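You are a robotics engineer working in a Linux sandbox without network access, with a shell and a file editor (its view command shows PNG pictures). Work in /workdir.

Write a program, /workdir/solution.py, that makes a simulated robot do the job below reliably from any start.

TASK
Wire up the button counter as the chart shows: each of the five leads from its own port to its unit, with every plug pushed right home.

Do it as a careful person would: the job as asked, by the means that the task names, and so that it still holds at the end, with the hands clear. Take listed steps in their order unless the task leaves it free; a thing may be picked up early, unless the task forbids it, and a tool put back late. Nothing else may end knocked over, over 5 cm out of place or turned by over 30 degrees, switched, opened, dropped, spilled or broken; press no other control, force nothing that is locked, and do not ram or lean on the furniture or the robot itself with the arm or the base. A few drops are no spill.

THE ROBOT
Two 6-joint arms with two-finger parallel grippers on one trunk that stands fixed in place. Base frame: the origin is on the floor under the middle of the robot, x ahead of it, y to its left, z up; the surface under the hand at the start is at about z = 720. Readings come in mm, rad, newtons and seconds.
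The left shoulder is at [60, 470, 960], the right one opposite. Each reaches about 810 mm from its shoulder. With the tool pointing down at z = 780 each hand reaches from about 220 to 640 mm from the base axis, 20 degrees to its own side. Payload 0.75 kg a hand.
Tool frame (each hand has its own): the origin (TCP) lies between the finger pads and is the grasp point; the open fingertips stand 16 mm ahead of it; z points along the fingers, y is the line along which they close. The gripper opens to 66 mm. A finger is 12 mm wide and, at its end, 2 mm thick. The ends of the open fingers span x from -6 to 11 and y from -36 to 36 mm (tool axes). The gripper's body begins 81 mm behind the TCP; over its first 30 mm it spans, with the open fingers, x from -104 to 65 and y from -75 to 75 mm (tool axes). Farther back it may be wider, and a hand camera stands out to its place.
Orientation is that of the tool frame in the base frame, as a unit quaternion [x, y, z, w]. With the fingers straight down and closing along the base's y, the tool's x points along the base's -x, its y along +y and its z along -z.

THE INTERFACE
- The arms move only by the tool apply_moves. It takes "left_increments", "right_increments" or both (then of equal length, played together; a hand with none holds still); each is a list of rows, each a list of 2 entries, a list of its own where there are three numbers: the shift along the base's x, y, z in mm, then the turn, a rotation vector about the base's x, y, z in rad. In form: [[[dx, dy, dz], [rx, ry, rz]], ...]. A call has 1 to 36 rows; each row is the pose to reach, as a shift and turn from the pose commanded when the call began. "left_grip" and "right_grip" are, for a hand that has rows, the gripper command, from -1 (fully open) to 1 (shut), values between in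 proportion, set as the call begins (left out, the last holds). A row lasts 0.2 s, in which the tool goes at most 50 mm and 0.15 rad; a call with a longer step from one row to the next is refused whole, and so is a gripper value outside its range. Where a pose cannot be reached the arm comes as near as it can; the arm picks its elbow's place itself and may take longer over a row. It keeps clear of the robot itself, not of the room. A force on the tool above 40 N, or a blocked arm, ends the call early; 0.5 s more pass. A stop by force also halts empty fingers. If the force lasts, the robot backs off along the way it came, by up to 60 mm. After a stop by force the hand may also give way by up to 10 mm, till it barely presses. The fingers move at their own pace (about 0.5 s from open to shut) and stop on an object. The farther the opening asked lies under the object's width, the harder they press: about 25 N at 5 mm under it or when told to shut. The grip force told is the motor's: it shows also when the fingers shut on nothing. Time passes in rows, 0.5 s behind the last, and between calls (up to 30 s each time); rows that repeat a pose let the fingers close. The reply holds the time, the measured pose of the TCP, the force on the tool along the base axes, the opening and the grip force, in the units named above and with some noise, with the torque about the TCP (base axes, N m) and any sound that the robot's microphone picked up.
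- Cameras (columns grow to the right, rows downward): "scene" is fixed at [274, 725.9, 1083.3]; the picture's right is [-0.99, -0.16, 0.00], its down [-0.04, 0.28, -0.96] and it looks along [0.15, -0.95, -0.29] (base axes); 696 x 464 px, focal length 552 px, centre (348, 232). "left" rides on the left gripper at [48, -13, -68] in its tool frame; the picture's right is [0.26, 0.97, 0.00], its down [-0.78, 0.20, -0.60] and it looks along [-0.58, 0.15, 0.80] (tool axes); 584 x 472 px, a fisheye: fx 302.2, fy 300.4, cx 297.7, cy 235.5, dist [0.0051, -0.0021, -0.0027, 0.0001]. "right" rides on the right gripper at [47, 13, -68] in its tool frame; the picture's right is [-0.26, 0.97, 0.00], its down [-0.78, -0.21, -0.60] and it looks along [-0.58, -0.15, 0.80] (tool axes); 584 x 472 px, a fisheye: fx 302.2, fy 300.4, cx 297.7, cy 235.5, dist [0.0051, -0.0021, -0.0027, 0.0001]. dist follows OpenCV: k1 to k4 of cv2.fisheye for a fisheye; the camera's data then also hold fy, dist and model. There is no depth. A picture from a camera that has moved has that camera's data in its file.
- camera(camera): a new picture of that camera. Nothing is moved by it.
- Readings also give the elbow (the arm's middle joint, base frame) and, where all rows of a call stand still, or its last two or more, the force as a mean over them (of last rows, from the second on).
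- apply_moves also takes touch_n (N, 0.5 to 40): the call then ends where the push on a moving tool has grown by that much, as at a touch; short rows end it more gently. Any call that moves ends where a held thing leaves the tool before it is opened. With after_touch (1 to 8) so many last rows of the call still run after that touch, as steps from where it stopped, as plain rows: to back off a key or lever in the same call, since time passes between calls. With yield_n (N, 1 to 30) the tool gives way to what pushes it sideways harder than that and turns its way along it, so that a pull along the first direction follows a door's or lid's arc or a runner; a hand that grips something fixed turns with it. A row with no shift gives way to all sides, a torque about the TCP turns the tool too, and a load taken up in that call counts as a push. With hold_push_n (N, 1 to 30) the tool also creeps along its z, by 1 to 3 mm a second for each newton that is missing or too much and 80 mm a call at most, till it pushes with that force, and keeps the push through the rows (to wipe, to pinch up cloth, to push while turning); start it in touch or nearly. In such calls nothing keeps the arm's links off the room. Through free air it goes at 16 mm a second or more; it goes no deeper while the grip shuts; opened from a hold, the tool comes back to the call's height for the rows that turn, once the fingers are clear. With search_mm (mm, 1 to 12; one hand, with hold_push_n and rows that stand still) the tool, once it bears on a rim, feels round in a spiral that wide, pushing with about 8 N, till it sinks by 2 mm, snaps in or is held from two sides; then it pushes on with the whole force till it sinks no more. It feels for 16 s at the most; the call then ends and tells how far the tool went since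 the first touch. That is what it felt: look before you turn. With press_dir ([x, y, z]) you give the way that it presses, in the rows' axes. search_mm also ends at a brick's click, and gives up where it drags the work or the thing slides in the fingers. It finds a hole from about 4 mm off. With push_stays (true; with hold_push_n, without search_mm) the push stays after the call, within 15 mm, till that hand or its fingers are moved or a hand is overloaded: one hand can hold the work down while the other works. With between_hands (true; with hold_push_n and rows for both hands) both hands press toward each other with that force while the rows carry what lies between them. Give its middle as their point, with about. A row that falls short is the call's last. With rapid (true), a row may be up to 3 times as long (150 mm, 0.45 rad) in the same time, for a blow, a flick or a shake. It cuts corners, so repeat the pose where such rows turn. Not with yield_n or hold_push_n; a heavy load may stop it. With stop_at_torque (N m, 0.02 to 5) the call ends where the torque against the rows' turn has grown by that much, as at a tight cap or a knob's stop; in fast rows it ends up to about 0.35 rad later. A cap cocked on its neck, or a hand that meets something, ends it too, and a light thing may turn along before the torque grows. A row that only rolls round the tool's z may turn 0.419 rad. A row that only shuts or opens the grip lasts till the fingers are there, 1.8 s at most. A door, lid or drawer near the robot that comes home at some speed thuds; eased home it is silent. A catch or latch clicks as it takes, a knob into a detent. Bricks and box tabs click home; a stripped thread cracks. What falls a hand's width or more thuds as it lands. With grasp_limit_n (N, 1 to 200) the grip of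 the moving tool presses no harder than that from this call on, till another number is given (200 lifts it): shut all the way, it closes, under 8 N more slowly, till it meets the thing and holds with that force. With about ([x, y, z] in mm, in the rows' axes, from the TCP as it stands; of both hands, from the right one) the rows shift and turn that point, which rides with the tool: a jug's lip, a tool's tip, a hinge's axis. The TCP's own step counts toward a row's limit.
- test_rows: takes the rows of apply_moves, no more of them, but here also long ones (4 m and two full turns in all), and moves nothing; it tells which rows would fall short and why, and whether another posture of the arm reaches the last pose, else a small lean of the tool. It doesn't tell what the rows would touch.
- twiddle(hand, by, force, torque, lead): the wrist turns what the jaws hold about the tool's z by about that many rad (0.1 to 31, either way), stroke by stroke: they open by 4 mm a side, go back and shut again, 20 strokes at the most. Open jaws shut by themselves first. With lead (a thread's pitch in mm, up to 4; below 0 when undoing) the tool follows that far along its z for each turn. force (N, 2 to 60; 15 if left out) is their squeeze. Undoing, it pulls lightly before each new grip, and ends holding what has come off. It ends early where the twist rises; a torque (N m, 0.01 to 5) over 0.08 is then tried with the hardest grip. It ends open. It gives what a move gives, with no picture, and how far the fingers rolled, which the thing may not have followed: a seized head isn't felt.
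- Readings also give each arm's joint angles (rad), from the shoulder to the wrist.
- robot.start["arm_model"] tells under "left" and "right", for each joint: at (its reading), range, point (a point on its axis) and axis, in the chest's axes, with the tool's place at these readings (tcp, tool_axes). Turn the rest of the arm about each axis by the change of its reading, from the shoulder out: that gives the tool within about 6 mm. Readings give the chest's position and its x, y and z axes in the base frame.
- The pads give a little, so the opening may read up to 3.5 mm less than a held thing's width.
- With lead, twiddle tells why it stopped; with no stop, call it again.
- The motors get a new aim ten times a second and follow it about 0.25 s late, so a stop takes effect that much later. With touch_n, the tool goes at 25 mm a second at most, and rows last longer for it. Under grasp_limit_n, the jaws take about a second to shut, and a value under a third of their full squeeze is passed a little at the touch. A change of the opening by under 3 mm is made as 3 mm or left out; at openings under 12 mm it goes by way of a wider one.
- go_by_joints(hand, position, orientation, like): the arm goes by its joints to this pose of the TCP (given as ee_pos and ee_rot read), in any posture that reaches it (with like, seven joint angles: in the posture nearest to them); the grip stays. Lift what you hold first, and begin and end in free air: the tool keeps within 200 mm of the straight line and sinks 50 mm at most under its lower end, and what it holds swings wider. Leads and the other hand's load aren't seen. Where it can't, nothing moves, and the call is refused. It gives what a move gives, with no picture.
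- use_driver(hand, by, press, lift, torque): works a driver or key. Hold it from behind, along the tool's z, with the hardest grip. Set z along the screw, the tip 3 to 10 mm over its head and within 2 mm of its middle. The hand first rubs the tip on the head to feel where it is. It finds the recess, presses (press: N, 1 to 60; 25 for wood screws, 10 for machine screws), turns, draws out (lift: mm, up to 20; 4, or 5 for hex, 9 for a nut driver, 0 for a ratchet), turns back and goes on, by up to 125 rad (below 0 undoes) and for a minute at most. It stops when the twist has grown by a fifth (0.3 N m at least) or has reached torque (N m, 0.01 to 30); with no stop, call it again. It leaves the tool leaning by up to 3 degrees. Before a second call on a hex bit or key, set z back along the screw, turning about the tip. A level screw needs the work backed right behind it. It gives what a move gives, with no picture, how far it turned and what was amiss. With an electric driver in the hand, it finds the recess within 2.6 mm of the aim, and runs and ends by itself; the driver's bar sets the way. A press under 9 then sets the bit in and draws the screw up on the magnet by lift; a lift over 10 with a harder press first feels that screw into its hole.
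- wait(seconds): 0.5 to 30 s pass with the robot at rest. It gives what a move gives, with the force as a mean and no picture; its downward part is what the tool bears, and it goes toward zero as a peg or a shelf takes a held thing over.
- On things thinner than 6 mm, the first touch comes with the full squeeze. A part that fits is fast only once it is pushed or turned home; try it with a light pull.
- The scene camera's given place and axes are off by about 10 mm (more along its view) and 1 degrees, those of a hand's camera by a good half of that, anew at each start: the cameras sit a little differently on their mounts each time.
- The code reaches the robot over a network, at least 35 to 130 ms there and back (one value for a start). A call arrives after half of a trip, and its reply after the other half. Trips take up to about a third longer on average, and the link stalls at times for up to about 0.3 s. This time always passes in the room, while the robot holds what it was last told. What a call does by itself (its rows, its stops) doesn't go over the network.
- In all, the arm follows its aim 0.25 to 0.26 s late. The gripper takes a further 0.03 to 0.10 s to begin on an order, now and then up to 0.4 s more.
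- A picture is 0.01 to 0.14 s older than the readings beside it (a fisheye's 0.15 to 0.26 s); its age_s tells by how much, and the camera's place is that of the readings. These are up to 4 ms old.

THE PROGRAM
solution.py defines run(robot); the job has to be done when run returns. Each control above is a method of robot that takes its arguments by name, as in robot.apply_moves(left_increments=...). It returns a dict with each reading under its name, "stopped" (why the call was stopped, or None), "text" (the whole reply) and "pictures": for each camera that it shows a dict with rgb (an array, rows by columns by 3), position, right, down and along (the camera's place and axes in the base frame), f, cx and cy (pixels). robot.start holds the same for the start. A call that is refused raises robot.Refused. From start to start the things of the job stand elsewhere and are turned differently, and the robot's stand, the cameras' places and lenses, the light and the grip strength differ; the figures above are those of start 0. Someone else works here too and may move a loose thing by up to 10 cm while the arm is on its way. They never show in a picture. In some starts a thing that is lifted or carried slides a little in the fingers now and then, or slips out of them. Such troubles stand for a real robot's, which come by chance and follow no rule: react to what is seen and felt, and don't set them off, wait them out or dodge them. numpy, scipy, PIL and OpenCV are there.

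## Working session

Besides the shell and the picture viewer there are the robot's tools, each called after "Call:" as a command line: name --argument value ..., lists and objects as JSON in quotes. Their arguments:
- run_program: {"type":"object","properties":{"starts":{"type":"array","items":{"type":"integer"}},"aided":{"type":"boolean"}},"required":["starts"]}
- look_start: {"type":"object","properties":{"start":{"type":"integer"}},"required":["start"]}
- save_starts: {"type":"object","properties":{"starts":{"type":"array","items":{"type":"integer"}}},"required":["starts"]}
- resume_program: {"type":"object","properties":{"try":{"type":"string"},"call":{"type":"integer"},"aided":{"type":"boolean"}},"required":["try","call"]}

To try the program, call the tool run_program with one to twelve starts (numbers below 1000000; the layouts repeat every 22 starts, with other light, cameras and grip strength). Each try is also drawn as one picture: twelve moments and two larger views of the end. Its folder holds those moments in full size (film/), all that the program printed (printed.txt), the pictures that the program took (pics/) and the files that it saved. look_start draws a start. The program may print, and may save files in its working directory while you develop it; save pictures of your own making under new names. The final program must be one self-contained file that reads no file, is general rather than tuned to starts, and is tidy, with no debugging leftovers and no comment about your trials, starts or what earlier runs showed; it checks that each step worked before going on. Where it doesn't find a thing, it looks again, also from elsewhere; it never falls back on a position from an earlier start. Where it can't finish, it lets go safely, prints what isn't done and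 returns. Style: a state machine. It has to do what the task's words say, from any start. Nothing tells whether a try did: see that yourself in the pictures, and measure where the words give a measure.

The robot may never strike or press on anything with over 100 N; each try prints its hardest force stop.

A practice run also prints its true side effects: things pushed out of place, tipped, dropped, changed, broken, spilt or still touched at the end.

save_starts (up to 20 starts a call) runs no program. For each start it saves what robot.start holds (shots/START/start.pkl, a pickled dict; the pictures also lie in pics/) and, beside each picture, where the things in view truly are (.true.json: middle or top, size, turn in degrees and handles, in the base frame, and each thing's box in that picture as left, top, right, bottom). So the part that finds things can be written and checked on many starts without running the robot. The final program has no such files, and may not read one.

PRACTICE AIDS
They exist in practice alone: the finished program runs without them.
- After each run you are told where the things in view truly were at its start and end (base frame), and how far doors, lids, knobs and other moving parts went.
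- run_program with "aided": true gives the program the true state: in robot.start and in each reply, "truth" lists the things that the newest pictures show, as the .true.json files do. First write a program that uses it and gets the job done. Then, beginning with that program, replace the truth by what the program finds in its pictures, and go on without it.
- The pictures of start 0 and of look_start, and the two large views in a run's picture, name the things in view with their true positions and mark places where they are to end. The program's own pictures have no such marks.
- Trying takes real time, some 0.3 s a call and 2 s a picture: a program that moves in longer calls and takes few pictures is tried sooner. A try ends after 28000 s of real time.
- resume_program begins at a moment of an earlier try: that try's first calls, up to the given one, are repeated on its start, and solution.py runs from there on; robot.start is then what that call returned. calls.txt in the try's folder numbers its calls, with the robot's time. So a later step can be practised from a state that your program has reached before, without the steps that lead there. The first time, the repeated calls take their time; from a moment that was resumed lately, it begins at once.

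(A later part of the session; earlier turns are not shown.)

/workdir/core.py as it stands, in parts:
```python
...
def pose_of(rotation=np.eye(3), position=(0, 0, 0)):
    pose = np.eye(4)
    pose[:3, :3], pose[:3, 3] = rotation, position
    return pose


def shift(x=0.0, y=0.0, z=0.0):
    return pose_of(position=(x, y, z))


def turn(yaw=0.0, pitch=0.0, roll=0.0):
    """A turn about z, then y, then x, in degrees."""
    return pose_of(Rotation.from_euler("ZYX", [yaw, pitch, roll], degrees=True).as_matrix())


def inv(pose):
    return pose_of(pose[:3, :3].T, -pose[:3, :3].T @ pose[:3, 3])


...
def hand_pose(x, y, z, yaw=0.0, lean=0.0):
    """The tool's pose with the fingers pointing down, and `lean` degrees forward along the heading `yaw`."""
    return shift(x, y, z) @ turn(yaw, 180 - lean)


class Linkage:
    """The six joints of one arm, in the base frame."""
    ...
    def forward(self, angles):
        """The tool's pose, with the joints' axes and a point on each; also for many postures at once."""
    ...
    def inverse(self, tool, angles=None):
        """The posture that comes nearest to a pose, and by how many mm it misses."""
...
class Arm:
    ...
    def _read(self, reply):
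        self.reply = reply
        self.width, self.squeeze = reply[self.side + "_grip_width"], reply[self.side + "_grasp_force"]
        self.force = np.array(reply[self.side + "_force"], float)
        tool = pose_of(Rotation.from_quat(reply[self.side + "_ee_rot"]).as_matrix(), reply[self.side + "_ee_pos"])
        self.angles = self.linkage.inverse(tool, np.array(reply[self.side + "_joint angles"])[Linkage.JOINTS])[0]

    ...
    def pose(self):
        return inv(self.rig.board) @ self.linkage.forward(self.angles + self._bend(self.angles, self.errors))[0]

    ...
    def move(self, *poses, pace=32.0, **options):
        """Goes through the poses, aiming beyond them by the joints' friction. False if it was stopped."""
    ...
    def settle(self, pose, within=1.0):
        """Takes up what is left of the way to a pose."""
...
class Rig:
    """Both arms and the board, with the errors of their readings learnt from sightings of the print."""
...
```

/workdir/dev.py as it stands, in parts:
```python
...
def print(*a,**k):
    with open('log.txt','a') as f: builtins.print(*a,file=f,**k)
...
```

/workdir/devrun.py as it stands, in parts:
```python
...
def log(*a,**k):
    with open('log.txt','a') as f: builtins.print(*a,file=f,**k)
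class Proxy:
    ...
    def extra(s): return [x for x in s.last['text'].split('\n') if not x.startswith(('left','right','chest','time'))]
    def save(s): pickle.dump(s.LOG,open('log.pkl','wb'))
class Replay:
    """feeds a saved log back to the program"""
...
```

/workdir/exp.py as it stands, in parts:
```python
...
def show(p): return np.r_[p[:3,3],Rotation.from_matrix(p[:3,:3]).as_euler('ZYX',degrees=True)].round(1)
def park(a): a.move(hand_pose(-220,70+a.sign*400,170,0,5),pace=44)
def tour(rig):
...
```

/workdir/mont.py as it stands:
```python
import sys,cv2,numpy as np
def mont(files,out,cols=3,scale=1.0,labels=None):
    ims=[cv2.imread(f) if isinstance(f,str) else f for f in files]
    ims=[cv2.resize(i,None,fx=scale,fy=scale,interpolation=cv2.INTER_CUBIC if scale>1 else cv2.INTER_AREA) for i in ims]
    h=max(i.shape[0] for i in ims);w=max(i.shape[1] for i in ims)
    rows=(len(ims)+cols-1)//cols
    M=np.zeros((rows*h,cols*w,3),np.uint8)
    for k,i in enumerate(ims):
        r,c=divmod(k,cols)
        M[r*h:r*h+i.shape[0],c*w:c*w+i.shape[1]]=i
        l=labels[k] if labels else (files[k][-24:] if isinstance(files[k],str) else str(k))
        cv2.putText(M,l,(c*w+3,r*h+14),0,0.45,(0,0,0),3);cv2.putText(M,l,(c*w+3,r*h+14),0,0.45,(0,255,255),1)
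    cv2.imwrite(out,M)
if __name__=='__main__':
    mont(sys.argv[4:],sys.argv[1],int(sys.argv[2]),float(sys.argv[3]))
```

Call:
run_program --starts '[3]' --aided true

```text
start 3: the program ran to its end; ended at 282 s after 189 calls; force stops 0; side effects: none; picture: runs/010_start3/film.png
truly, at the start (base frame, mm): blue lead middle [423.0, -44.0, 722.0]; blue plug middle [422.0, 142.0, 726.0], turned 0.0 degrees; blue plug middle [424.0, -230.0, 726.0], turned -180.0 degrees; red lead middle [345.0, -2.0, 722.0]; red plug middle [323.0, 271.0, 726.0], turned 5.0 degrees; red plug middle [367.0, -276.0, 726.0], turned -175.0 degrees; black lead middle [307.0, -248.0, 722.0]; black plug middle [292.0, 55.0, 726.0], turned 3.0 degrees; black plug middle [323.0, -551.0, 726.0], turned -177.0 degrees; green lead middle [405.0, -291.0, 722.0]; green plug middle [375.0, -49.0, 726.0], turned 7.0 degrees; green plug middle [435.0, -532.0, 726.0], turned -173.0 degrees; yellow lead middle [497.0, -290.0, 722.0]; yellow plug middle [499.0, -114.0, 726.0], turned -1.0 degrees; yellow plug middle [495.0, -466.0, 726.0], turned 179.0 degrees; new sieve middle [387.0, 390.0, 733.0], turned -90.0 degrees
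truly, at the end (base frame, mm): blue lead middle [423.0, -44.0, 722.0]; blue plug middle [422.0, 142.0, 726.0], turned 0.0 degrees; blue plug middle [424.0, -230.0, 726.0], turned -179.0 degrees; red lead middle [349.0, 45.0, 729.0]; red plug middle [327.0, 294.0, 726.0], turned 3.0 degrees; red plug middle [518.0, -63.0, 763.0], turned -86.0 degrees; black lead middle [360.0, -264.0, 731.0]; black plug middle [531.0, -475.0, 766.0], turned -90.0 degrees; green lead middle [390.0, -258.0, 722.0]; green plug middle [378.0, -29.0, 726.0], turned 5.0 degrees; green plug middle [519.0, -386.0, 726.0], turned -79.0 degrees; yellow lead middle [424.0, -219.0, 736.0]; yellow plug middle [513.0, -180.0, 726.0], turned -104.0 degrees; yellow plug middle [524.0, -269.0, 764.0], turned -89.0 degrees; new sieve middle [387.0, 390.0, 733.0], turned -90.0 degrees; clamp nut middle [457.0, 600.0, 869.0], turned -90.0 degrees
```

```bash
cd /workdir; cat $(ls -d runs/* | tail -1)/log.txt
```

```text
right (-110, -40, 60, 0, 42) strain 0.00 err [ 7.1 -5.7  1.5] 43 [ 29.8 -13.3 -39.7] [ 0.9 -0.1  1.3]
right (-100, -110, 30, 55, 28) strain 0.62 err [-2.1  3.  -0.1] 42 [-2.8 -1.1 -3.7] [ 0.2 -0.6 -0.5]
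right (-100, -200, 50, -10, 28) strain 0.27 err [-7.9  3.8 -1.8] 22 [1.5 0.  1.6] [-0.1 -0.  -0.1]
right (-90, -120, 30, -65, 22) strain 0.00 err [ 3.   4.6 -1.3] 10 [0. 0. 0.] [ 0. -0. -0.]
right (-80, -20, 10, 10, 30) strain 0.14 err [6.6 4.6 7.1] 33 [-0.1  0.5  0.4] [ 0.1 -0.1 -0. ]
left (-110, 130, 60, -15, 42) strain 0.00 err [4.1 9.  3.1] 36 [ -4.    4.4 -20.1] [-0.4  0.7 -0.3]
left (-100, 150, 30, -55, 28) strain 0.23 err [-0.7 -1.2  0.2] 27 [11.   2.4 -5.4] [-0.6  1.2  0.4]
left (-100, 270, 40, 0, 28) strain 0.00 err [-5.  -0.9 -0.5] 5 [0. 0. 0.] [0. 0. 0.]
left (-90, 200, 30, 65, 22) strain 0.79 err [ 1.6 -0.1  1.8] 4 [0. 0. 0.] [0. 0. 0.]
left (-80, 130, 10, -10, 30) strain 0.25 err [ 9.3  2.2 10.7] 13 [0. 0. 0.] [0. 0. 0.]
board [ 553.52 -104.51  765.5 ] -0.4331933615606189 [ 545 -100  764]
== yellow 1 [ -50.2 -380.   -38.   -91.     0.     0. ]
strain 0.025964538361095493
above [-0.5  1.   1.1 -0.1 -0.3 -0.3]
touch [-1.1 -2.  -1.5  0.1 -0.   0.6] [-2.03 -0.38  1.81] [-1.  -0.7 -1.2] ["stopped in row 5 (right hand): the force on the tool changed by as much as was asked; the commanded pose now lies on the row's line, as far along as the tool got"]
shut 12.0 27.9 [-1.74 -0.78  2.11]
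held 18 [-40.    0.8  -1.8   0.   -1.    0. ] [-39.5   0.8   0.2   0.1   0.3   0.2] 12.0
before [-18.    0.    0.5   1.   -2.   -0. ] [-18.5   0.2  -0.3   0.2  -0.   -0.1] [-4.8 -1.7  1. ]
51 push 18.700000000000003 [-5.  -0.1 -4.7  0.6  5.4 -1.6] [-1.4 -0.1  3. ] ['the right tool went since the first touch: [8.6, -1.2, 0.1]', 'stopped in row 2 (right hand): it sank and bears again, or is held from two sides; the commanded pose is now the measured one']
after [-7.1 -1.  -3.9  1.   8.   0. ]
open [-5.3  0.4 -4.8  0.6  5.4 -1.4] [-2.1 -0.5 -0.5]
end [-7.  -1.  -0.7  1.   3.   0. ]
== yellow 0 [-25.8  15.8 -38.   20.    0.    0. ]
strain 0.2735293119717441
above [ 0.1 -0.1 -0.3 -0.1 -0.1  0. ]
touch [ 0.1 -0.7 -5.4  0.5  0.3  0.1] [-1.73 -1.36  5.02] [-1.9 -1.4  0.5] ["stopped in row 4 (right hand): the force on the tool changed by as much as was asked; the commanded pose now lies on the row's line, as far along as the tool got"]
shut 12.0 28.0 [-2.21 -1.17  4.91]
held 22 [-36.   -0.2  -4.   -1.    0.    0. ] [-38.1  -0.7   0.1  -0.6   0.1  -0.1] 12.0
before [-19.   0.   0.   0.   0.   0.] [-19.1  -0.2  -0.   -0.2  -0.1  -0. ] [-1.9 -0.5  1.7]
81 push 18.10000000000001 [-11.5  -1.6  -6.    0.9   3.2  -2.2] [-15.2  -2.6  -2.3] ['the right tool went since the first touch: [1.4, -0.3, 0.6]']
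after [-12.   -2.8  -4.7   1.    3.    0. ]
open [  6.5 -13.6   1.8   0.    1.4  -2.3] [-1.5 -1.2 -0.2]
end [-18.4  -4.4 -37.8 -14.   -1.    0. ]
== green 1 [-108.  -448.4  -38.   -83.     0.     0. ]
strain 0.012788104729907386
above [ 0.7 -1.1 -0.   0.3  0.1  0.3]
touch [-2.9  0.9 -4.   0.1 -0.3 -0.4] [ 0.99 -1.04  4.77] [-1.6  0.6  1.9] ["stopped in row 4 (right hand): the force on the tool changed by as much as was asked; the commanded pose now lies on the row's line, as far along as the tool got"]
shut 16.0 28.5 [ 1.09 -0.67  4.89]
held 10 [-34.5  -0.4  -5.7   0.   -1.    0. ] [-35.2   0.2  -2.3   0.3   0.1   0. ] 16.0
before [-13.5   0.6   1.6   0.   -2.    0. ] [-13.7   0.5   0.1  -0.1  -0.1   0.3] [ 4.7  0.6 -3.3]
116 push 18.200000000000017 [-4.9  2.8  1.1  0.2  2.6 -0.3] [-14.6  -2.4  -6.6] ['the right tool went since the first touch: [2.7, 0.0, -0.7]']
after [-7.5  2.9  1.8  1.   4.   0. ]
open [ 8.2  1.4  9.   0.3  0.5 -0.1] [-1.5 -1.3 -1.7]
end [-13.8 -11.3 -38.   11.    0.    0. ]
== black 1 [-221.2 -467.   -38.   -87.     0.     0. ]
strain 0.18386393679154106
above [ 0.1  0.1 -0.5 -0.5  0.   0.1]
touch [-0.7  1.9 -2.8  0.9 -0.2 -0.1] [1.92 0.52 2.83] [-0.6  0.8  4.5] ["stopped in row 5 (right hand): the force on the tool changed by as much as was asked; the commanded pose now lies on the row's line, as far along as the tool got"]
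shut 12.0 27.8 [2.06 1.17 3.06]
held 11 [-31.    1.2  -3.    0.    0.    0. ] [-34.1   1.5  -0.1   0.3  -0.3   0.1] 12.0
before [-15.   -0.8   0.    0.    0.    0. ] [-14.7  -0.1   0.4  -0.1  -0.1   0. ] [ 3.7  0.  -2.1]
148 push 4.599999999999994 [ 2.1 -0.7  0.1  0.   3.7  0.1] [-1.8  0.6  6.1] ['the right tool went since the first touch: [7.0, -0.1, -0.8]', 'heard: snap', 'stopped in row 2 (right hand): it sank and bears again, or is held from two sides; the commanded pose is now the measured one']
after [ 2.  -0.8  2.   0.   0.   0. ]
open [ 1.4 -0.5 -0.4 -0.2  4.   0. ] [-0.8 -0.1 -0.5]
end [ 2.  -0.8  2.   0.   0.   0. ]
== red 1 [-177.5 -182.   -38.   -85.     0.     0. ]
strain 9.761145976907487e-05
above [-0.5 -0.4 -0.2 -0.1  0.   0.1]
touch [-1.6 -0.9 -2.6  0.  -0.5  0. ] [-0.84 -0.58  2.97] [0.2 1.6 3.9] ["stopped in row 5 (right hand): the force on the tool changed by as much as was asked; the commanded pose now lies on the row's line, as far along as the tool got"]
shut 12.5 28.3 [-1.03 -0.09  2.99]
held 11 [-51.   -0.1  -3.3  -1.   -7.    0. ] [-55.4  -0.9  -3.2  -0.3  -0.   -0.3] 12.0
before [-34.2  -1.    1.5   0.  -14.    0. ] [-34.3  -0.2  -0.1  -0.2  -0.1  -0.1] [ 4.5  5.1 -1.5]
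183 push 6.699999999999989 [-21.9   1.2   6.3   0.1   2.7  -1.5] [4.6 4.8 3. ] ['the right tool went since the first touch: [6.0, -0.8, 0.2]', 'stopped in row 2 (right hand): it sank and bears again, or is held from two sides; the commanded pose is now the measured one']
after [-22.1   0.    9.2   0.  -12.    0. ]
open [-22.9   1.    6.7  -0.1   3.   -1.5] [-6.7 -4.9  0.2]
end [-21.   -2.6  -1.5   4.    5.   -0. ]
```

```bash
cd /workdir; ls runs/010_start3/pics/*right.png | tr '\n' ' ' | sed 's#runs/010_start3/pics/##g'; p=runs/010_start3/pics; f=($(ls $p/*right.png)); python3 - <<'E'
import glob,cv2
from mont import mont
f=sorted(glob.glob('runs/010_start3/pics/*right.png'))[6:]
print(len(f))
sel=[f[9*k+j] for k in (0,2,3,4) for j in (1,2,4,5,6,8)]
mont([cv2.imread(x)[20:330,130:440] for x in sel],'tmp/m.png',6,1.0,[x[-13:] for x in sel])
E
```

```text
000_right.png 004_right.png 007_right.png 009_right.png 012_right.png 014_right.png 032_right.png 039_right.png 046_right.png 050_right.png 057_right.png 062_right.png 065_right.png 067_right.png 069_right.png 073_right.png 080_right.png 086_right.png 089_right.png 093_right.png 097_right.png 100_right.png 102_right.png 104_right.png 107_right.png 112_right.png 118_right.png 122_right.png 129_right.png 136_right.png 139_right.png 141_right.png 143_right.png 146_right.png 151_right.png 155_right.png 158_right.png 165_right.png 171_right.png 174_right.png 176_right.png 178_right.png 181_right.png 188_right.png 193_right.png 196_right.png 203_right.png 209_right.png 212_right.png 214_right.png 216_right.png 45
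```

View /workdir/tmp/m.png

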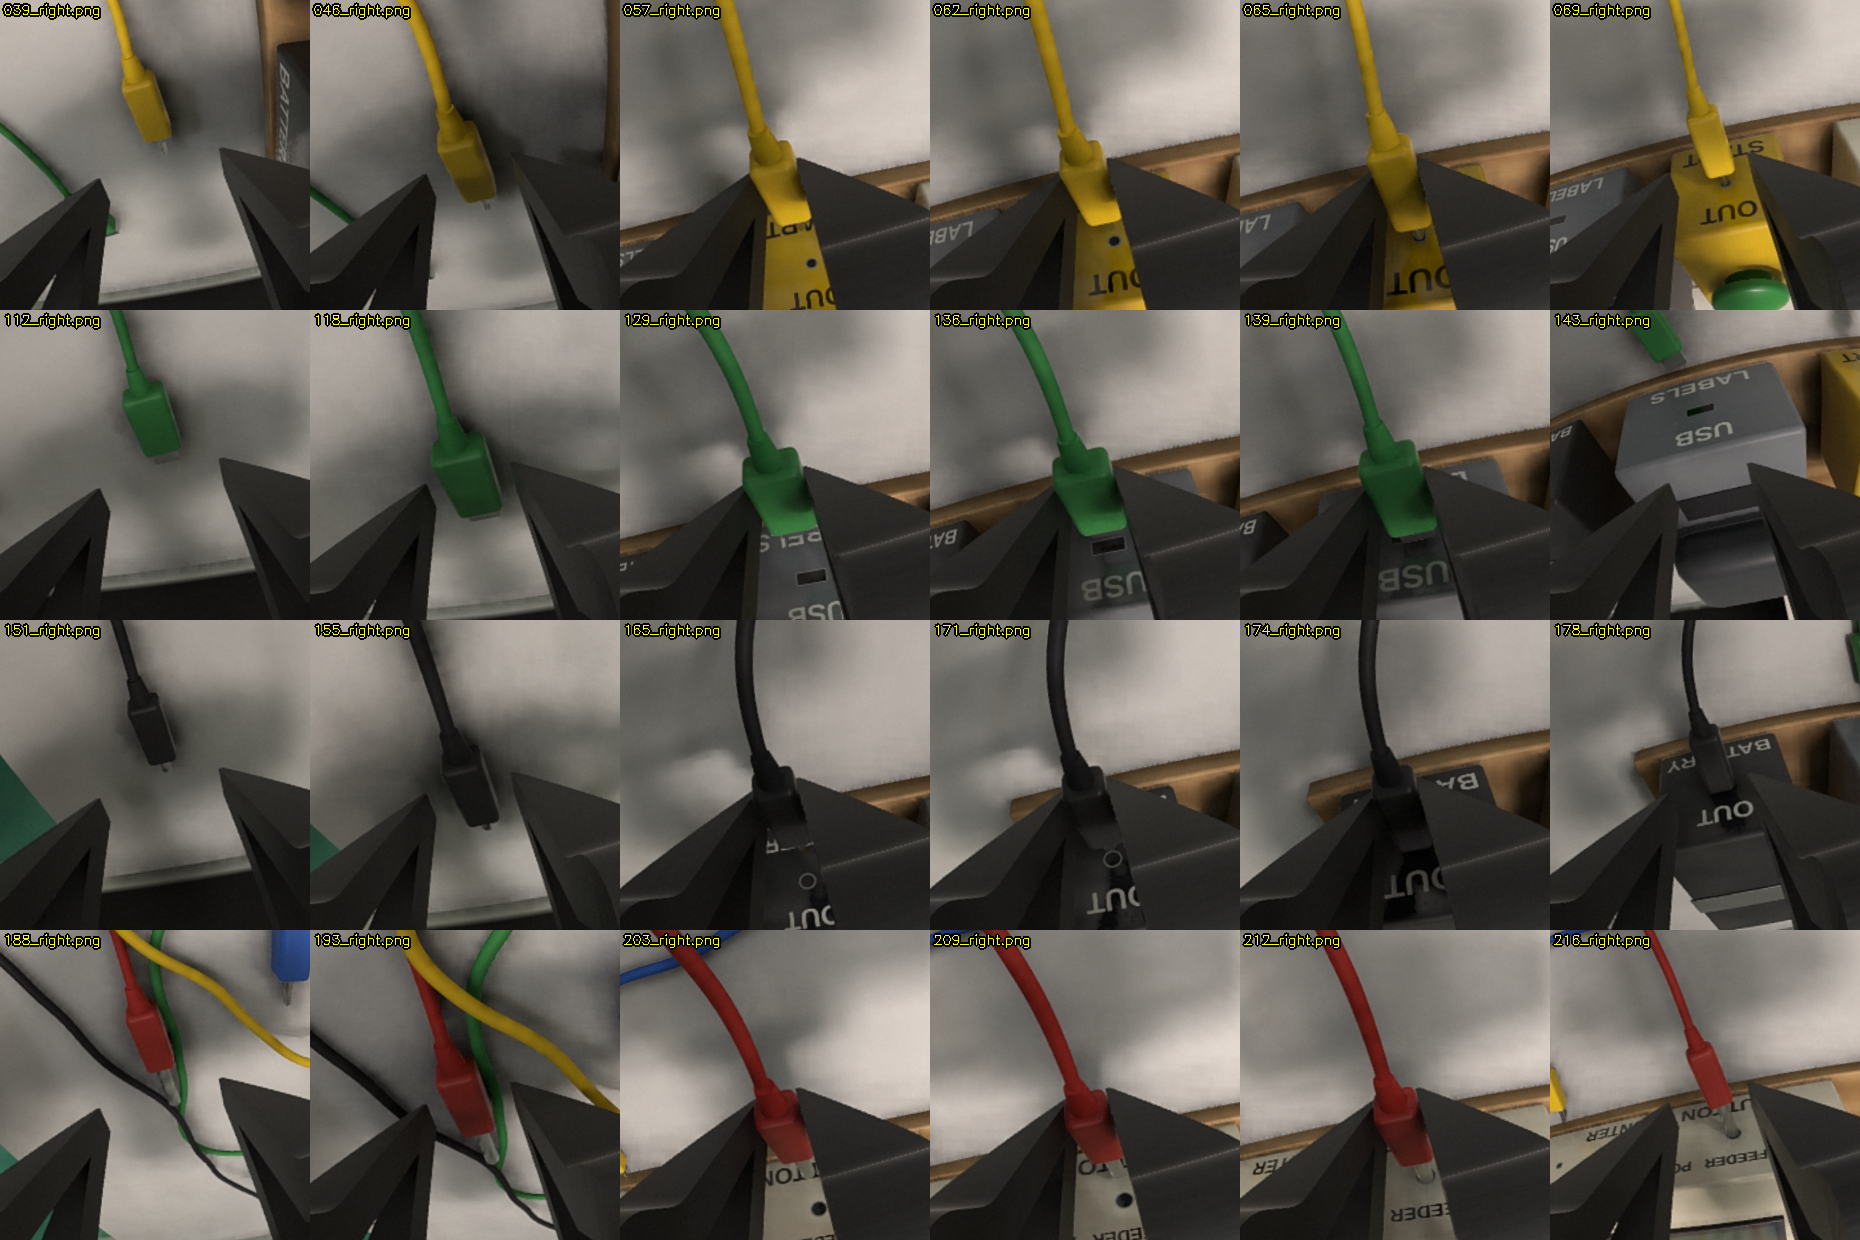

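```bash
cd /workdir; cat > solution.py <<'E'
import sys; sys.path.insert(0,'/workdir')
from exp import *
def run(robot):
    r=Proxy(robot)
    try: go(r)
    except Exception: log(traceback.format_exc())
    r.save()
def go(r):
    rig=Rig(r); O=tour(rig)
    for a,y,yaw in [(rig.arms[0],-60,0),(rig.arms[1],100,0),(rig.arms[0],-20,25)]:
        a.move(hand_pose(-80,y,60,yaw,35),opening=0)
        T=hand_pose(-22,y,8,yaw,35); a.move(shift(-20)@T,T); a.settle(T)
        n0=r.n; cmd=np.zeros(3)
        def step(d):
            d=np.array(d,float); rep=r.apply_moves(**{a.side+'_increments':[[list(d),[0,0,0]]]*3}); a._read(rep)
            log(d,show(inv(shift(0,y,8))@a.pose@turn(0,180)),a.force,rep[a.side+'_torque'],r.extra())
        for i in range(10): step([4,0,0])
        for d in [(0,0,-4),(0,0,-4),(0,0,8),(0,0,8),(0,0,-8),(0,4,0),(0,4,0),(0,-8,0),(0,-8,0),(0,8,0)]: step(d)
        for i in range(6): step([-8,0,0])
        log('range',a.side,n0,r.n)
        a.move(hand_pose(-80,y,60,0,35)); park(a)
E
```

```text
(no output)
```

Call:
run_program --starts '[3,14]' --aided true

```text
start 3: the program ran to its end; ended at 178 s after 124 calls; force stops 2, the hardest at 42 N; side effects: none; picture: runs/011_start3/film.png
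truly, at the start (base frame, mm): blue lead middle [423.0, -44.0, 722.0]; blue plug middle [422.0, 142.0, 726.0], turned 0.0 degrees; blue plug middle [424.0, -230.0, 726.0], turned -180.0 degrees; red lead middle [345.0, -2.0, 722.0]; red plug middle [323.0, 271.0, 726.0], turned 5.0 degrees; red plug middle [367.0, -276.0, 726.0], turned -175.0 degrees; black lead middle [307.0, -248.0, 722.0]; black plug middle [292.0, 55.0, 726.0], turned 3.0 degrees; black plug middle [323.0, -551.0, 726.0], turned -177.0 degrees; green lead middle [405.0, -291.0, 722.0]; green plug middle [375.0, -49.0, 726.0], turned 7.0 degrees; green plug middle [435.0, -532.0, 726.0], turned -173.0 degrees; yellow lead middle [497.0, -290.0, 722.0]; yellow plug middle [499.0, -114.0, 726.0], turned -1.0 degrees; yellow plug middle [495.0, -466.0, 726.0], turned 179.0 degrees; new sieve middle [387.0, 390.0, 733.0], turned -90.0 degrees
truly, at the end (base frame, mm): blue lead middle [423.0, -44.0, 722.0]; blue plug middle [422.0, 142.0, 726.0], turned 0.0 degrees; blue plug middle [424.0, -230.0, 726.0], turned -180.0 degrees; red lead middle [345.0, -2.0, 722.0]; red plug middle [323.0, 271.0, 726.0], turned 5.0 degrees; red plug middle [367.0, -276.0, 726.0], turned -175.0 degrees; black lead middle [307.0, -248.0, 722.0]; black plug middle [323.0, -551.0, 726.0], turned -177.0 degrees; green lead middle [405.0, -291.0, 722.0]; green plug middle [375.0, -49.0, 726.0], turned 7.0 degrees; green plug middle [435.0, -532.0, 726.0], turned -173.0 degrees; yellow lead middle [497.0, -290.0, 722.0]; yellow plug middle [499.0, -114.0, 726.0], turned -1.0 degrees; yellow plug middle [495.0, -466.0, 726.0], turned 179.0 degrees; new sieve middle [387.0, 390.0, 733.0], turned -90.0 degrees; clamp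 nut middle [457.0, 600.0, 869.0], turned -90.0 degrees

start 14: the program ran to its end; ended at 173 s after 125 calls; force stops 3, the hardest at 42 N; side effects: none; picture: runs/011_start14/film.png
truly, at the start (base frame, mm): blue lead middle [403.0, 15.0, 722.0]; blue plug middle [374.0, 197.0, 726.0], turned 15.0 degrees; blue plug middle [385.0, -168.0, 726.0], turned 166.0 degrees; red lead middle [338.0, -37.0, 722.0]; red plug middle [324.0, 237.0, 726.0], turned 4.0 degrees; red plug middle [372.0, -308.0, 726.0], turned -164.0 degrees; black lead middle [359.0, -186.0, 722.0]; black plug middle [361.0, 116.0, 726.0], turned -2.0 degrees; black plug middle [366.0, -488.0, 726.0], turned -173.0 degrees; green lead middle [301.0, -198.0, 722.0]; green plug middle [243.0, 31.0, 726.0], turned 32.0 degrees; green plug middle [291.0, -438.0, 726.0], turned 175.0 degrees; yellow lead middle [431.0, -231.0, 722.0]; yellow plug middle [464.0, -58.0, 726.0], turned -11.0 degrees; yellow plug middle [397.0, -403.0, 726.0], turned 169.0 degrees; new sieve middle [337.0, 390.0, 733.0], turned -90.0 degrees
truly, at the end (base frame, mm): blue lead middle [403.0, 15.0, 722.0]; blue plug middle [385.0, -168.0, 726.0], turned 166.0 degrees; red lead middle [338.0, -37.0, 722.0]; red plug middle [372.0, -308.0, 726.0], turned -164.0 degrees; black lead middle [359.0, -186.0, 722.0]; black plug middle [361.0, 116.0, 726.0], turned -2.0 degrees; black plug middle [366.0, -488.0, 726.0], turned -173.0 degrees; green lead middle [301.0, -198.0, 722.0]; green plug middle [243.0, 31.0, 726.0], turned 32.0 degrees; green plug middle [291.0, -438.0, 726.0], turned 175.0 degrees; yellow lead middle [431.0, -231.0, 722.0]; yellow plug middle [464.0, -58.0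, 726.0], turned -11.0 degrees; yellow plug middle [397.0, -403.0, 726.0], turned 169.0 degrees; new sieve middle [337.0, 390.0, 733.0], turned -90.0 degrees; clamp nut middle [407.0, 600.0, 869.0], turned -90.0 degrees; grader lid middle [407.0, 600.0, 844.0], turned -90.0 degrees
```

```bash
cd /workdir; d=$(ls -d runs/* | tail -2); echo $d; cat $(ls -d runs/*start3 | tail -1)/log.txt | sed -n 12,66p; head -11 $(ls -d runs/*start14 | tail -1)/log.txt
```

```text
runs/011_start14 runs/011_start3
[4. 0. 0.] [-22.6   0.8   0.4   0.2 -35.   -0.1] [-1.3 -2.2 -0.4] [0.03, -0.03, -0.02] []
[4. 0. 0.] [-19.9   3.7   4.1   0.3 -35.4   0.4] [-3.9 -2.6 -0.6] [0.04, -0.05, 0.0] []
[4. 0. 0.] [-15.3   4.5   7.6   0.1 -35.6   0.7] [-3.5 -2.8  1. ] [0.05, -0.06, -0.02] []
[4. 0. 0.] [-11.6   5.2   8.3  -0.  -35.5   0.7] [-7.  -4.3  2.9] [0.09, -0.01, 0.02] []
[4. 0. 0.] [-11.3   5.5   8.2  -0.  -35.2   0.4] [-15.7  -9.    8.4] [0.06, -0.01, 0.01] []
[4. 0. 0.] [-11.1   5.7   8.1   0.1 -34.8  -0.2] [-22.5 -12.7  12.5] [0.03, 0.0, -0.01] []
[4. 0. 0.] [-10.7   5.7   7.8   0.1 -34.4  -0.4] [-30.5 -16.6  16.8] [0.01, 0.04, -0.05] []
[4. 0. 0.] [-11.6   8.8   8.3   0.7 -34.4  -0.9] [-1.5  0.1 -0.1] [0.02, -0.01, 0.07] ['stops so far: 1, the hardest at 42 N', 'stopped in row 2 (right hand): the force on the tool passed its limit at 42 N (the readings are from after the stop); the commanded pose is now the measured one']
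[4. 0. 0.] [-11.1   8.    8.5   0.4 -34.1  -0.8] [-5.8 -2.8  0.9] [0.06, -0.03, 0.03] ['stops so far: 1, the hardest at 42 N']
[4. 0. 0.] [-10.8   8.3   8.4   0.2 -33.8  -1. ] [-13.5  -7.1   5.9] [0.05, 0.06, 0.01] ['stops so far: 1, the hardest at 42 N']
[ 0.  0. -4.] [-10.6   8.4   8.3   0.3 -33.9  -1. ] [-16.3  -7.8  10.5] [0.02, 0.05, 0.0] ['stops so far: 1, the hardest at 42 N']
[ 0.  0. -4.] [-10.9  10.7   6.3   0.8 -34.1  -1. ] [-16.4  -6.6  11.1] [-0.18, 0.07, -0.1] ['stops so far: 1, the hardest at 42 N']
[0. 0. 8.] [-11.3  11.    5.7   0.8 -34.   -0.9] [-5.8 -2.1  2.9] [-0.04, 0.0, -0.06] ['stops so far: 1, the hardest at 42 N']
[0. 0. 8.] [-11.2  10.2   6.    1.3 -33.4  -1.4] [-2.5 -0.4 -2.1] [0.09, -0.04, -0.01] ['stops so far: 1, the hardest at 42 N']
[ 0.  0. -8.] [-11.   10.4   6.1   0.7 -33.5  -1. ] [-7.3 -0.9  1.6] [-0.06, 0.13, -0.06] ['stops so far: 1, the hardest at 42 N']
[0. 4. 0.] [-11.   10.4   6.1   0.8 -33.5  -1.3] [-11.5  -6.5   4.4] [0.05, 0.04, 0.03] ['stops so far: 1, the hardest at 42 N']
[0. 4. 0.] [-10.9  10.6   6.    0.5 -33.4  -1.7] [-15.8 -10.    7.3] [0.01, 0.07, 0.08] ['stops so far: 1, the hardest at 42 N']
[ 0. -8.  0.] [-10.9  11.7   5.3   1.1 -33.7  -1.5] [-6.6 -1.   4.7] [-0.16, 0.1, -0.13] ['stops so far: 1, the hardest at 42 N']
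[ 0. -8.  0.] [-11.2  11.5   4.5   1.7 -34.   -0.8] [0.3 5.2 0.2] [-0.08, 0.03, 0.0] ['stops so far: 1, the hardest at 42 N']
[0. 8. 0.] [-11.1  10.6   5.3   1.  -33.9  -0.8] [-7.4 -2.3  0. ] [0.02, -0.01, 0.09] ['stops so far: 1, the hardest at 42 N']
[-8.  0.  0.] [-11.3   9.3   4.5   1.  -34.2  -1.1] [ 4.2  3.8 -1.1] [-0.03, 0.02, 0.01] ['stops so far: 1, the hardest at 42 N']
[-8.  0.  0.] [-17.5   2.6   0.4   0.5 -33.8  -1.4] [ 4.2  4.6 -3.6] [-0.03, 0.05, 0.01] ['stops so far: 1, the hardest at 42 N']
[-8.  0.  0.] [-26.4   3.1   0.7   0.5 -33.8  -1.4] [ 5.5  3.5 -3.9] [-0.05, 0.04, 0.01] ['stops so far: 1, the hardest at 42 N']
[-8.  0.  0.] [-34.    3.1   2.1   0.5 -33.7  -1.4] [ 5.2  3.7 -2.7] [-0.08, 0.02, 0.0] ['stops so far: 1, the hardest at 42 N']
[-8.  0.  0.] [-42.2   3.    1.5   0.5 -33.7  -1.4] [ 4.3  3.9 -3.2] [-0.07, 0.09, -0.01] ['stops so far: 1, the hardest at 42 N']
[-8.  0.  0.] [-50.5   2.5   2.2   0.3 -33.7  -1.3] [ 4.4  3.5 -3.3] [-0.09, 0.02, -0.01] ['stops so far: 1, the hardest at 42 N']
range right 28 54
[4. 0. 0.] [-17.4  -2.6  12.7   0.5 -35.3  -1.3] [-6.4  7.8 -0.5] [-0.06, -0.03, 0.03] ['stops so far: 1, the hardest at 42 N']
[4. 0. 0.] [-16.9  -3.1  15.    0.5 -34.9  -1. ] [-12.6  14.2   2.2] [-0.01, -0.01, 0.03] ['stops so far: 1, the hardest at 42 N']
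[4. 0. 0.] [-16.   -4.8  20.8   0.4 -35.   -1.2] [-15.3  14.7   3.3] [0.01, -0.04, 0.08] ['stops so far: 1, the hardest at 42 N']
[4. 0. 0.] [-15.9  -4.8  21.2   0.5 -35.   -1.2] [-14.8  15.    3.7] [-0.01, 0.0, 0.04] ['stops so far: 1, the hardest at 42 N']
[4. 0. 0.] [-15.3  -8.1  22.9   0.1 -35.6  -1.7] [-4.9 -3.3  5. ] [0.26, 0.13, 0.16] ['stops so far: 1, the hardest at 42 N']
[4. 0. 0.] [-15.4  -8.   21.5  -0.1 -35.5  -1.6] [-5.3 -1.7  4.3] [0.26, 0.16, 0.15] ['stops so far: 1, the hardest at 42 N']
[4. 0. 0.] [-15.7  -7.8  20.6  -0.1 -35.5  -1.6] [-14.4  13.3   4.5] [0.05, 0.0, 0.07] ['stops so far: 1, the hardest at 42 N']
[4. 0. 0.] [-15.9  -7.5  19.3  -0.  -35.4  -1.6] [-15.6  13.1   4.4] [0.02, -0.03, 0.07] ['stops so far: 1, the hardest at 42 N']
[4. 0. 0.] [-15.5  -9.7  21.8  -0.4 -35.4  -2. ] [-7.3 -2.   7.7] [0.23, 0.24, 0.18] ['stops so far: 1, the hardest at 42 N']
[4. 0. 0.] [-15.7  -9.6  20.3  -0.5 -35.4  -2. ] [-6.5 -1.8  6. ] [0.21, 0.21, 0.19] ['stops so far: 1, the hardest at 42 N']
[ 0.  0. -4.] [-15.8 -10.6  18.5  -0.6 -35.7  -2.1] [-6.1 -3.6  6.5] [0.21, 0.17, 0.16] ['stops so far: 1, the hardest at 42 N']
[ 0.  0. -4.] [-15.6 -12.5  19.4  -0.6 -36.   -2.5] [-6.9 -3.1  7.6] [0.22, 0.15, 0.08] ['stops so far: 1, the hardest at 42 N']
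[0. 0. 8.] [-16.3 -12.1  16.4  -0.8 -35.9  -2.4] [-9.5  4.6  2.1] [-0.04, -0.03, 0.04] ['stops so far: 1, the hardest at 42 N']
[0. 0. 8.] [-16.4 -10.9  15.9  -0.9 -35.7  -2.1] [-2.9 -1.9 -2.4] [-0.07, -0.02, 0.0] ['stops so far: 1, the hardest at 42 N']
[ 0.  0. -8.] [-16.3 -10.7  16.2  -0.9 -35.6  -2.1] [-6.1  0.5  0.5] [0.19, 0.11, 0.02] ['stops so far: 1, the hardest at 42 N']
[0. 4. 0.] [-17.2  -8.3   9.4  -1.5 -35.8  -2. ] [  3.  -10.9   0. ] [0.1, 0.07, -0.06] ['stops so far: 1, the hardest at 42 N']
[0. 4. 0.] [-17.2  -5.2   8.   -1.7 -35.8  -2. ] [  4.4 -11.2  -0.5] [0.07, 0.0, -0.05] ['stops so far: 1, the hardest at 42 N']
[ 0. -8.  0.] [-16.9  -4.5   9.8  -0.3 -34.7  -1.6] [-18.   15.5   2. ] [-0.04, 0.04, 0.06] ['stops so far: 1, the hardest at 42 N']
[ 0. -8.  0.] [-16.1  -5.4  13.9  -0.1 -34.8  -1.6] [-19.1  16.1   3.1] [-0.01, 0.01, 0.08] ['stops so far: 1, the hardest at 42 N']
[0. 8. 0.] [-17.1  -4.5   9.6  -1.2 -35.6  -1.9] [ 2.3 -9.6  0.8] [0.08, 0.06, 0.06] ['stops so far: 1, the hardest at 42 N']
[-8.  0.  0.] [-17.2   3.5   6.1  -0.8 -35.7  -1.7] [ 3.5 -7.6 -2.2] [0.06, 0.0, -0.06] ['stops so far: 1, the hardest at 42 N']
[-8.  0.  0.] [-18.8  11.5   3.6  -0.2 -35.6  -1.2] [ 7.4 -9.5 -2. ] [0.05, 0.06, 0.01] ['stops so far: 1, the hardest at 42 N']
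[-8.  0.  0.] [-23.4  15.5   3.9   0.3 -35.7  -1.2] [ 6.7 -8.9 -2.5] [0.08, 0.08, 0.01] ['stops so far: 1, the hardest at 42 N']
[-8.  0.  0.] [-31.3  14.1   5.    0.4 -35.7  -1.4] [ 5.4 -5.7 -2.8] [0.04, 0.06, -0.01] ['stops so far: 1, the hardest at 42 N']
[-8.  0.  0.] [-38.7  14.9   6.2   0.5 -35.7  -1.5] [ 4.8 -6.4 -3.2] [0.02, 0.06, 0.05] ['stops so far: 1, the hardest at 42 N']
[-8.  0.  0.] [-46.9  14.4   6.3   0.3 -35.7  -1.3] [ 5.4 -7.8 -3.1] [0.04, 0.08, -0.02] ['stops so far: 1, the hardest at 42 N']
range left 62 88
[4. 0. 0.] [-20.6  -1.4  -0.3  24.6 -34.7   0.4] [-3.6 -2.2 -1.3] [0.1, -0.01, -0.05] ['stops so far: 1, the hardest at 42 N']
right (-110, -40, 60, 0, 42) strain 0.00 err [ 4.9 -3.3  1. ] 36 [26.5  0.  22.5] [-0.6 -1.4 -1.3]
right (-100, -110, 30, 55, 28) strain 1.08 err [-26.1  13.4   4.8] 45 [-2.2  3.4  7.5] [-1.4  0.2 -0.6]
right (-100, -200, 50, -10, 28) strain 0.42 err [-1.2 -0.9 -8.3] 21 [ 1.8 -0.1  0.9] [ 0.1 -0.  -0.2]
right (-90, -120, 30, -65, 22) strain 0.00 err [-1.3 -3.  -2.1] 0 [0. 0. 0.] [ 0. -0. -0.]
right (-80, -20, 10, 10, 30) strain 0.31 err [1.9 3.6 0.3] 33 [-1.2  0.7  1.7] [-0.2 -0.   0.1]
left (-110, 130, 60, -15, 42) strain 0.01 err [4.4 4.1 3.8] 34 [15.8 -1.7  4.2] [ 1.5  4.4 -3. ]
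left (-100, 150, 30, -55, 28) strain 0.60 err [ 1.1  0.4 -0.6] 32 [-5.5  0.7  1.7] [ 0.3 -1.3 -0.7]
left (-100, 270, 40, 0, 28) strain 0.01 err [-4.3  2.7 -1.3] 6 [0. 0. 0.] [0. 0. 0.]
left (-90, 200, 30, 65, 22) strain 0.22 err [ 0.2 -0.9  1.7] 6 [0. 0. 0.] [0. 0. 0.]
left (-80, 130, 10, -10, 30) strain 0.00 err [ 7.4  3.3 10. ] 12 [0. 0. 0.] [0. 0. 0.]
board [ 498.15 -100.72  766.66] -0.1757615486116035 [ 495 -100  764]
```

```bash
cd /workdir; cat > stiff.py <<'E'
from core import *
from devrun import *
import sys
def tcp(rd,h): return pose_of(Rotation.from_quat(rd[h+'_ee_rot']).as_matrix(),rd[h+'_ee_pos'])
def series(run):
    L=Replay(run).L; out={'left':[],'right':[]}
    for h in out:
        K=Linkage(L[0][2],h); cmd=tcp(L[0][2],h); seg=0
        for n,(name,k,rep) in enumerate(L):
            if name!='apply_moves' or h+'_increments' not in k: continue
            d,rv=k[h+'_increments'][-1]
            cmd=pose_of(Rotation.from_rotvec(rv).as_matrix()@cmd[:3,:3],cmd[:3,3]+d)
            if rep['stopped'] or 'hold_push_n' in k: cmd=tcp(rep,h); seg+=1
            q=K.inverse(tcp(rep,h),np.array(rep[h+'_joint angles'])[K.JOINTS])[0]; qc=K.inverse(cmd,q)[0]
            p,ax,pt=K.forward(q); J=np.c_[np.cross(ax,p[:3,3]-pt)/1000,ax]
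            out[h].append((n,seg,qc-q,-J@np.r_[rep[h+'_force'],rep[h+'_torque']],q))
    return out
if __name__=='__main__':
    W,Hh=300,240; im=np.full((4*Hh,6*W,3),255,np.uint8); row=0
    cols=[(0,0,0),(0,0,255),(255,0,0),(0,160,0),(200,0,200)]
    for run in sys.argv[1:]:
        for h,S in series(run).items():
            for j in range(6):
                sx=2.2; sy=[8,8,15,25,25,100][j]
                cv2.line(im,(j*W,row*Hh+Hh//2),(j*W+W,row*Hh+Hh//2),(200,200,200));cv2.line(im,(j*W+W//2,row*Hh),(j*W+W//2,row*Hh+Hh),(200,200,200))
                for n,seg,e,t,q in S: cv2.circle(im,(int(j*W+W/2+e[j]*1000*sx),int(row*Hh+Hh/2-t[j]*sy)),2,cols[seg%5],-1)
            E=np.array([s[2] for s in S]);T=np.array([s[3] for s in S])
            print(run,h,'K',[round(np.polyfit(E[:,j],T[:,j],1)[0],1) for j in range(6)],'res',[round(np.std(T[:,j]-np.polyval(np.polyfit(E[:,j],T[:,j],1),E[:,j])),2) for j in range(6)])
            row+=1
    cv2.imwrite('tmp/m.png',im)
E
python3 stiff.py 011_start3 011_start14
```

```text
011_start3 left K [np.float64(57.7), np.float64(-3.5), np.float64(-1.7), np.float64(-1.2), np.float64(1.9), np.float64(-0.2)] res [np.float64(0.95), np.float64(1.72), np.float64(2.01), np.float64(0.3), np.float64(1.87), np.float64(0.05)]
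011_start3 right K [np.float64(49.3), np.float64(72.9), np.float64(89.1), np.float64(-0.7), np.float64(43.6), np.float64(0.2)] res [np.float64(0.51), np.float64(0.93), np.float64(1.39), np.float64(0.28), np.float64(1.17), np.float64(0.04)]
011_start14 left K [np.float64(23.6), np.float64(23.8), np.float64(74.6), np.float64(1.3), np.float64(-13.9), np.float64(0.4)] res [np.float64(0.79), np.float64(0.82), np.float64(1.19), np.float64(0.34), np.float64(1.96), np.float64(0.05)]
011_start14 right K [np.float64(-1.7), np.float64(23.0), np.float64(12.5), np.float64(-0.1), np.float64(0.1), np.float64(-0.0)] res [np.float64(0.85), np.float64(1.37), np.float64(2.14), np.float64(0.36), np.float64(1.01), np.float64(0.04)]
```

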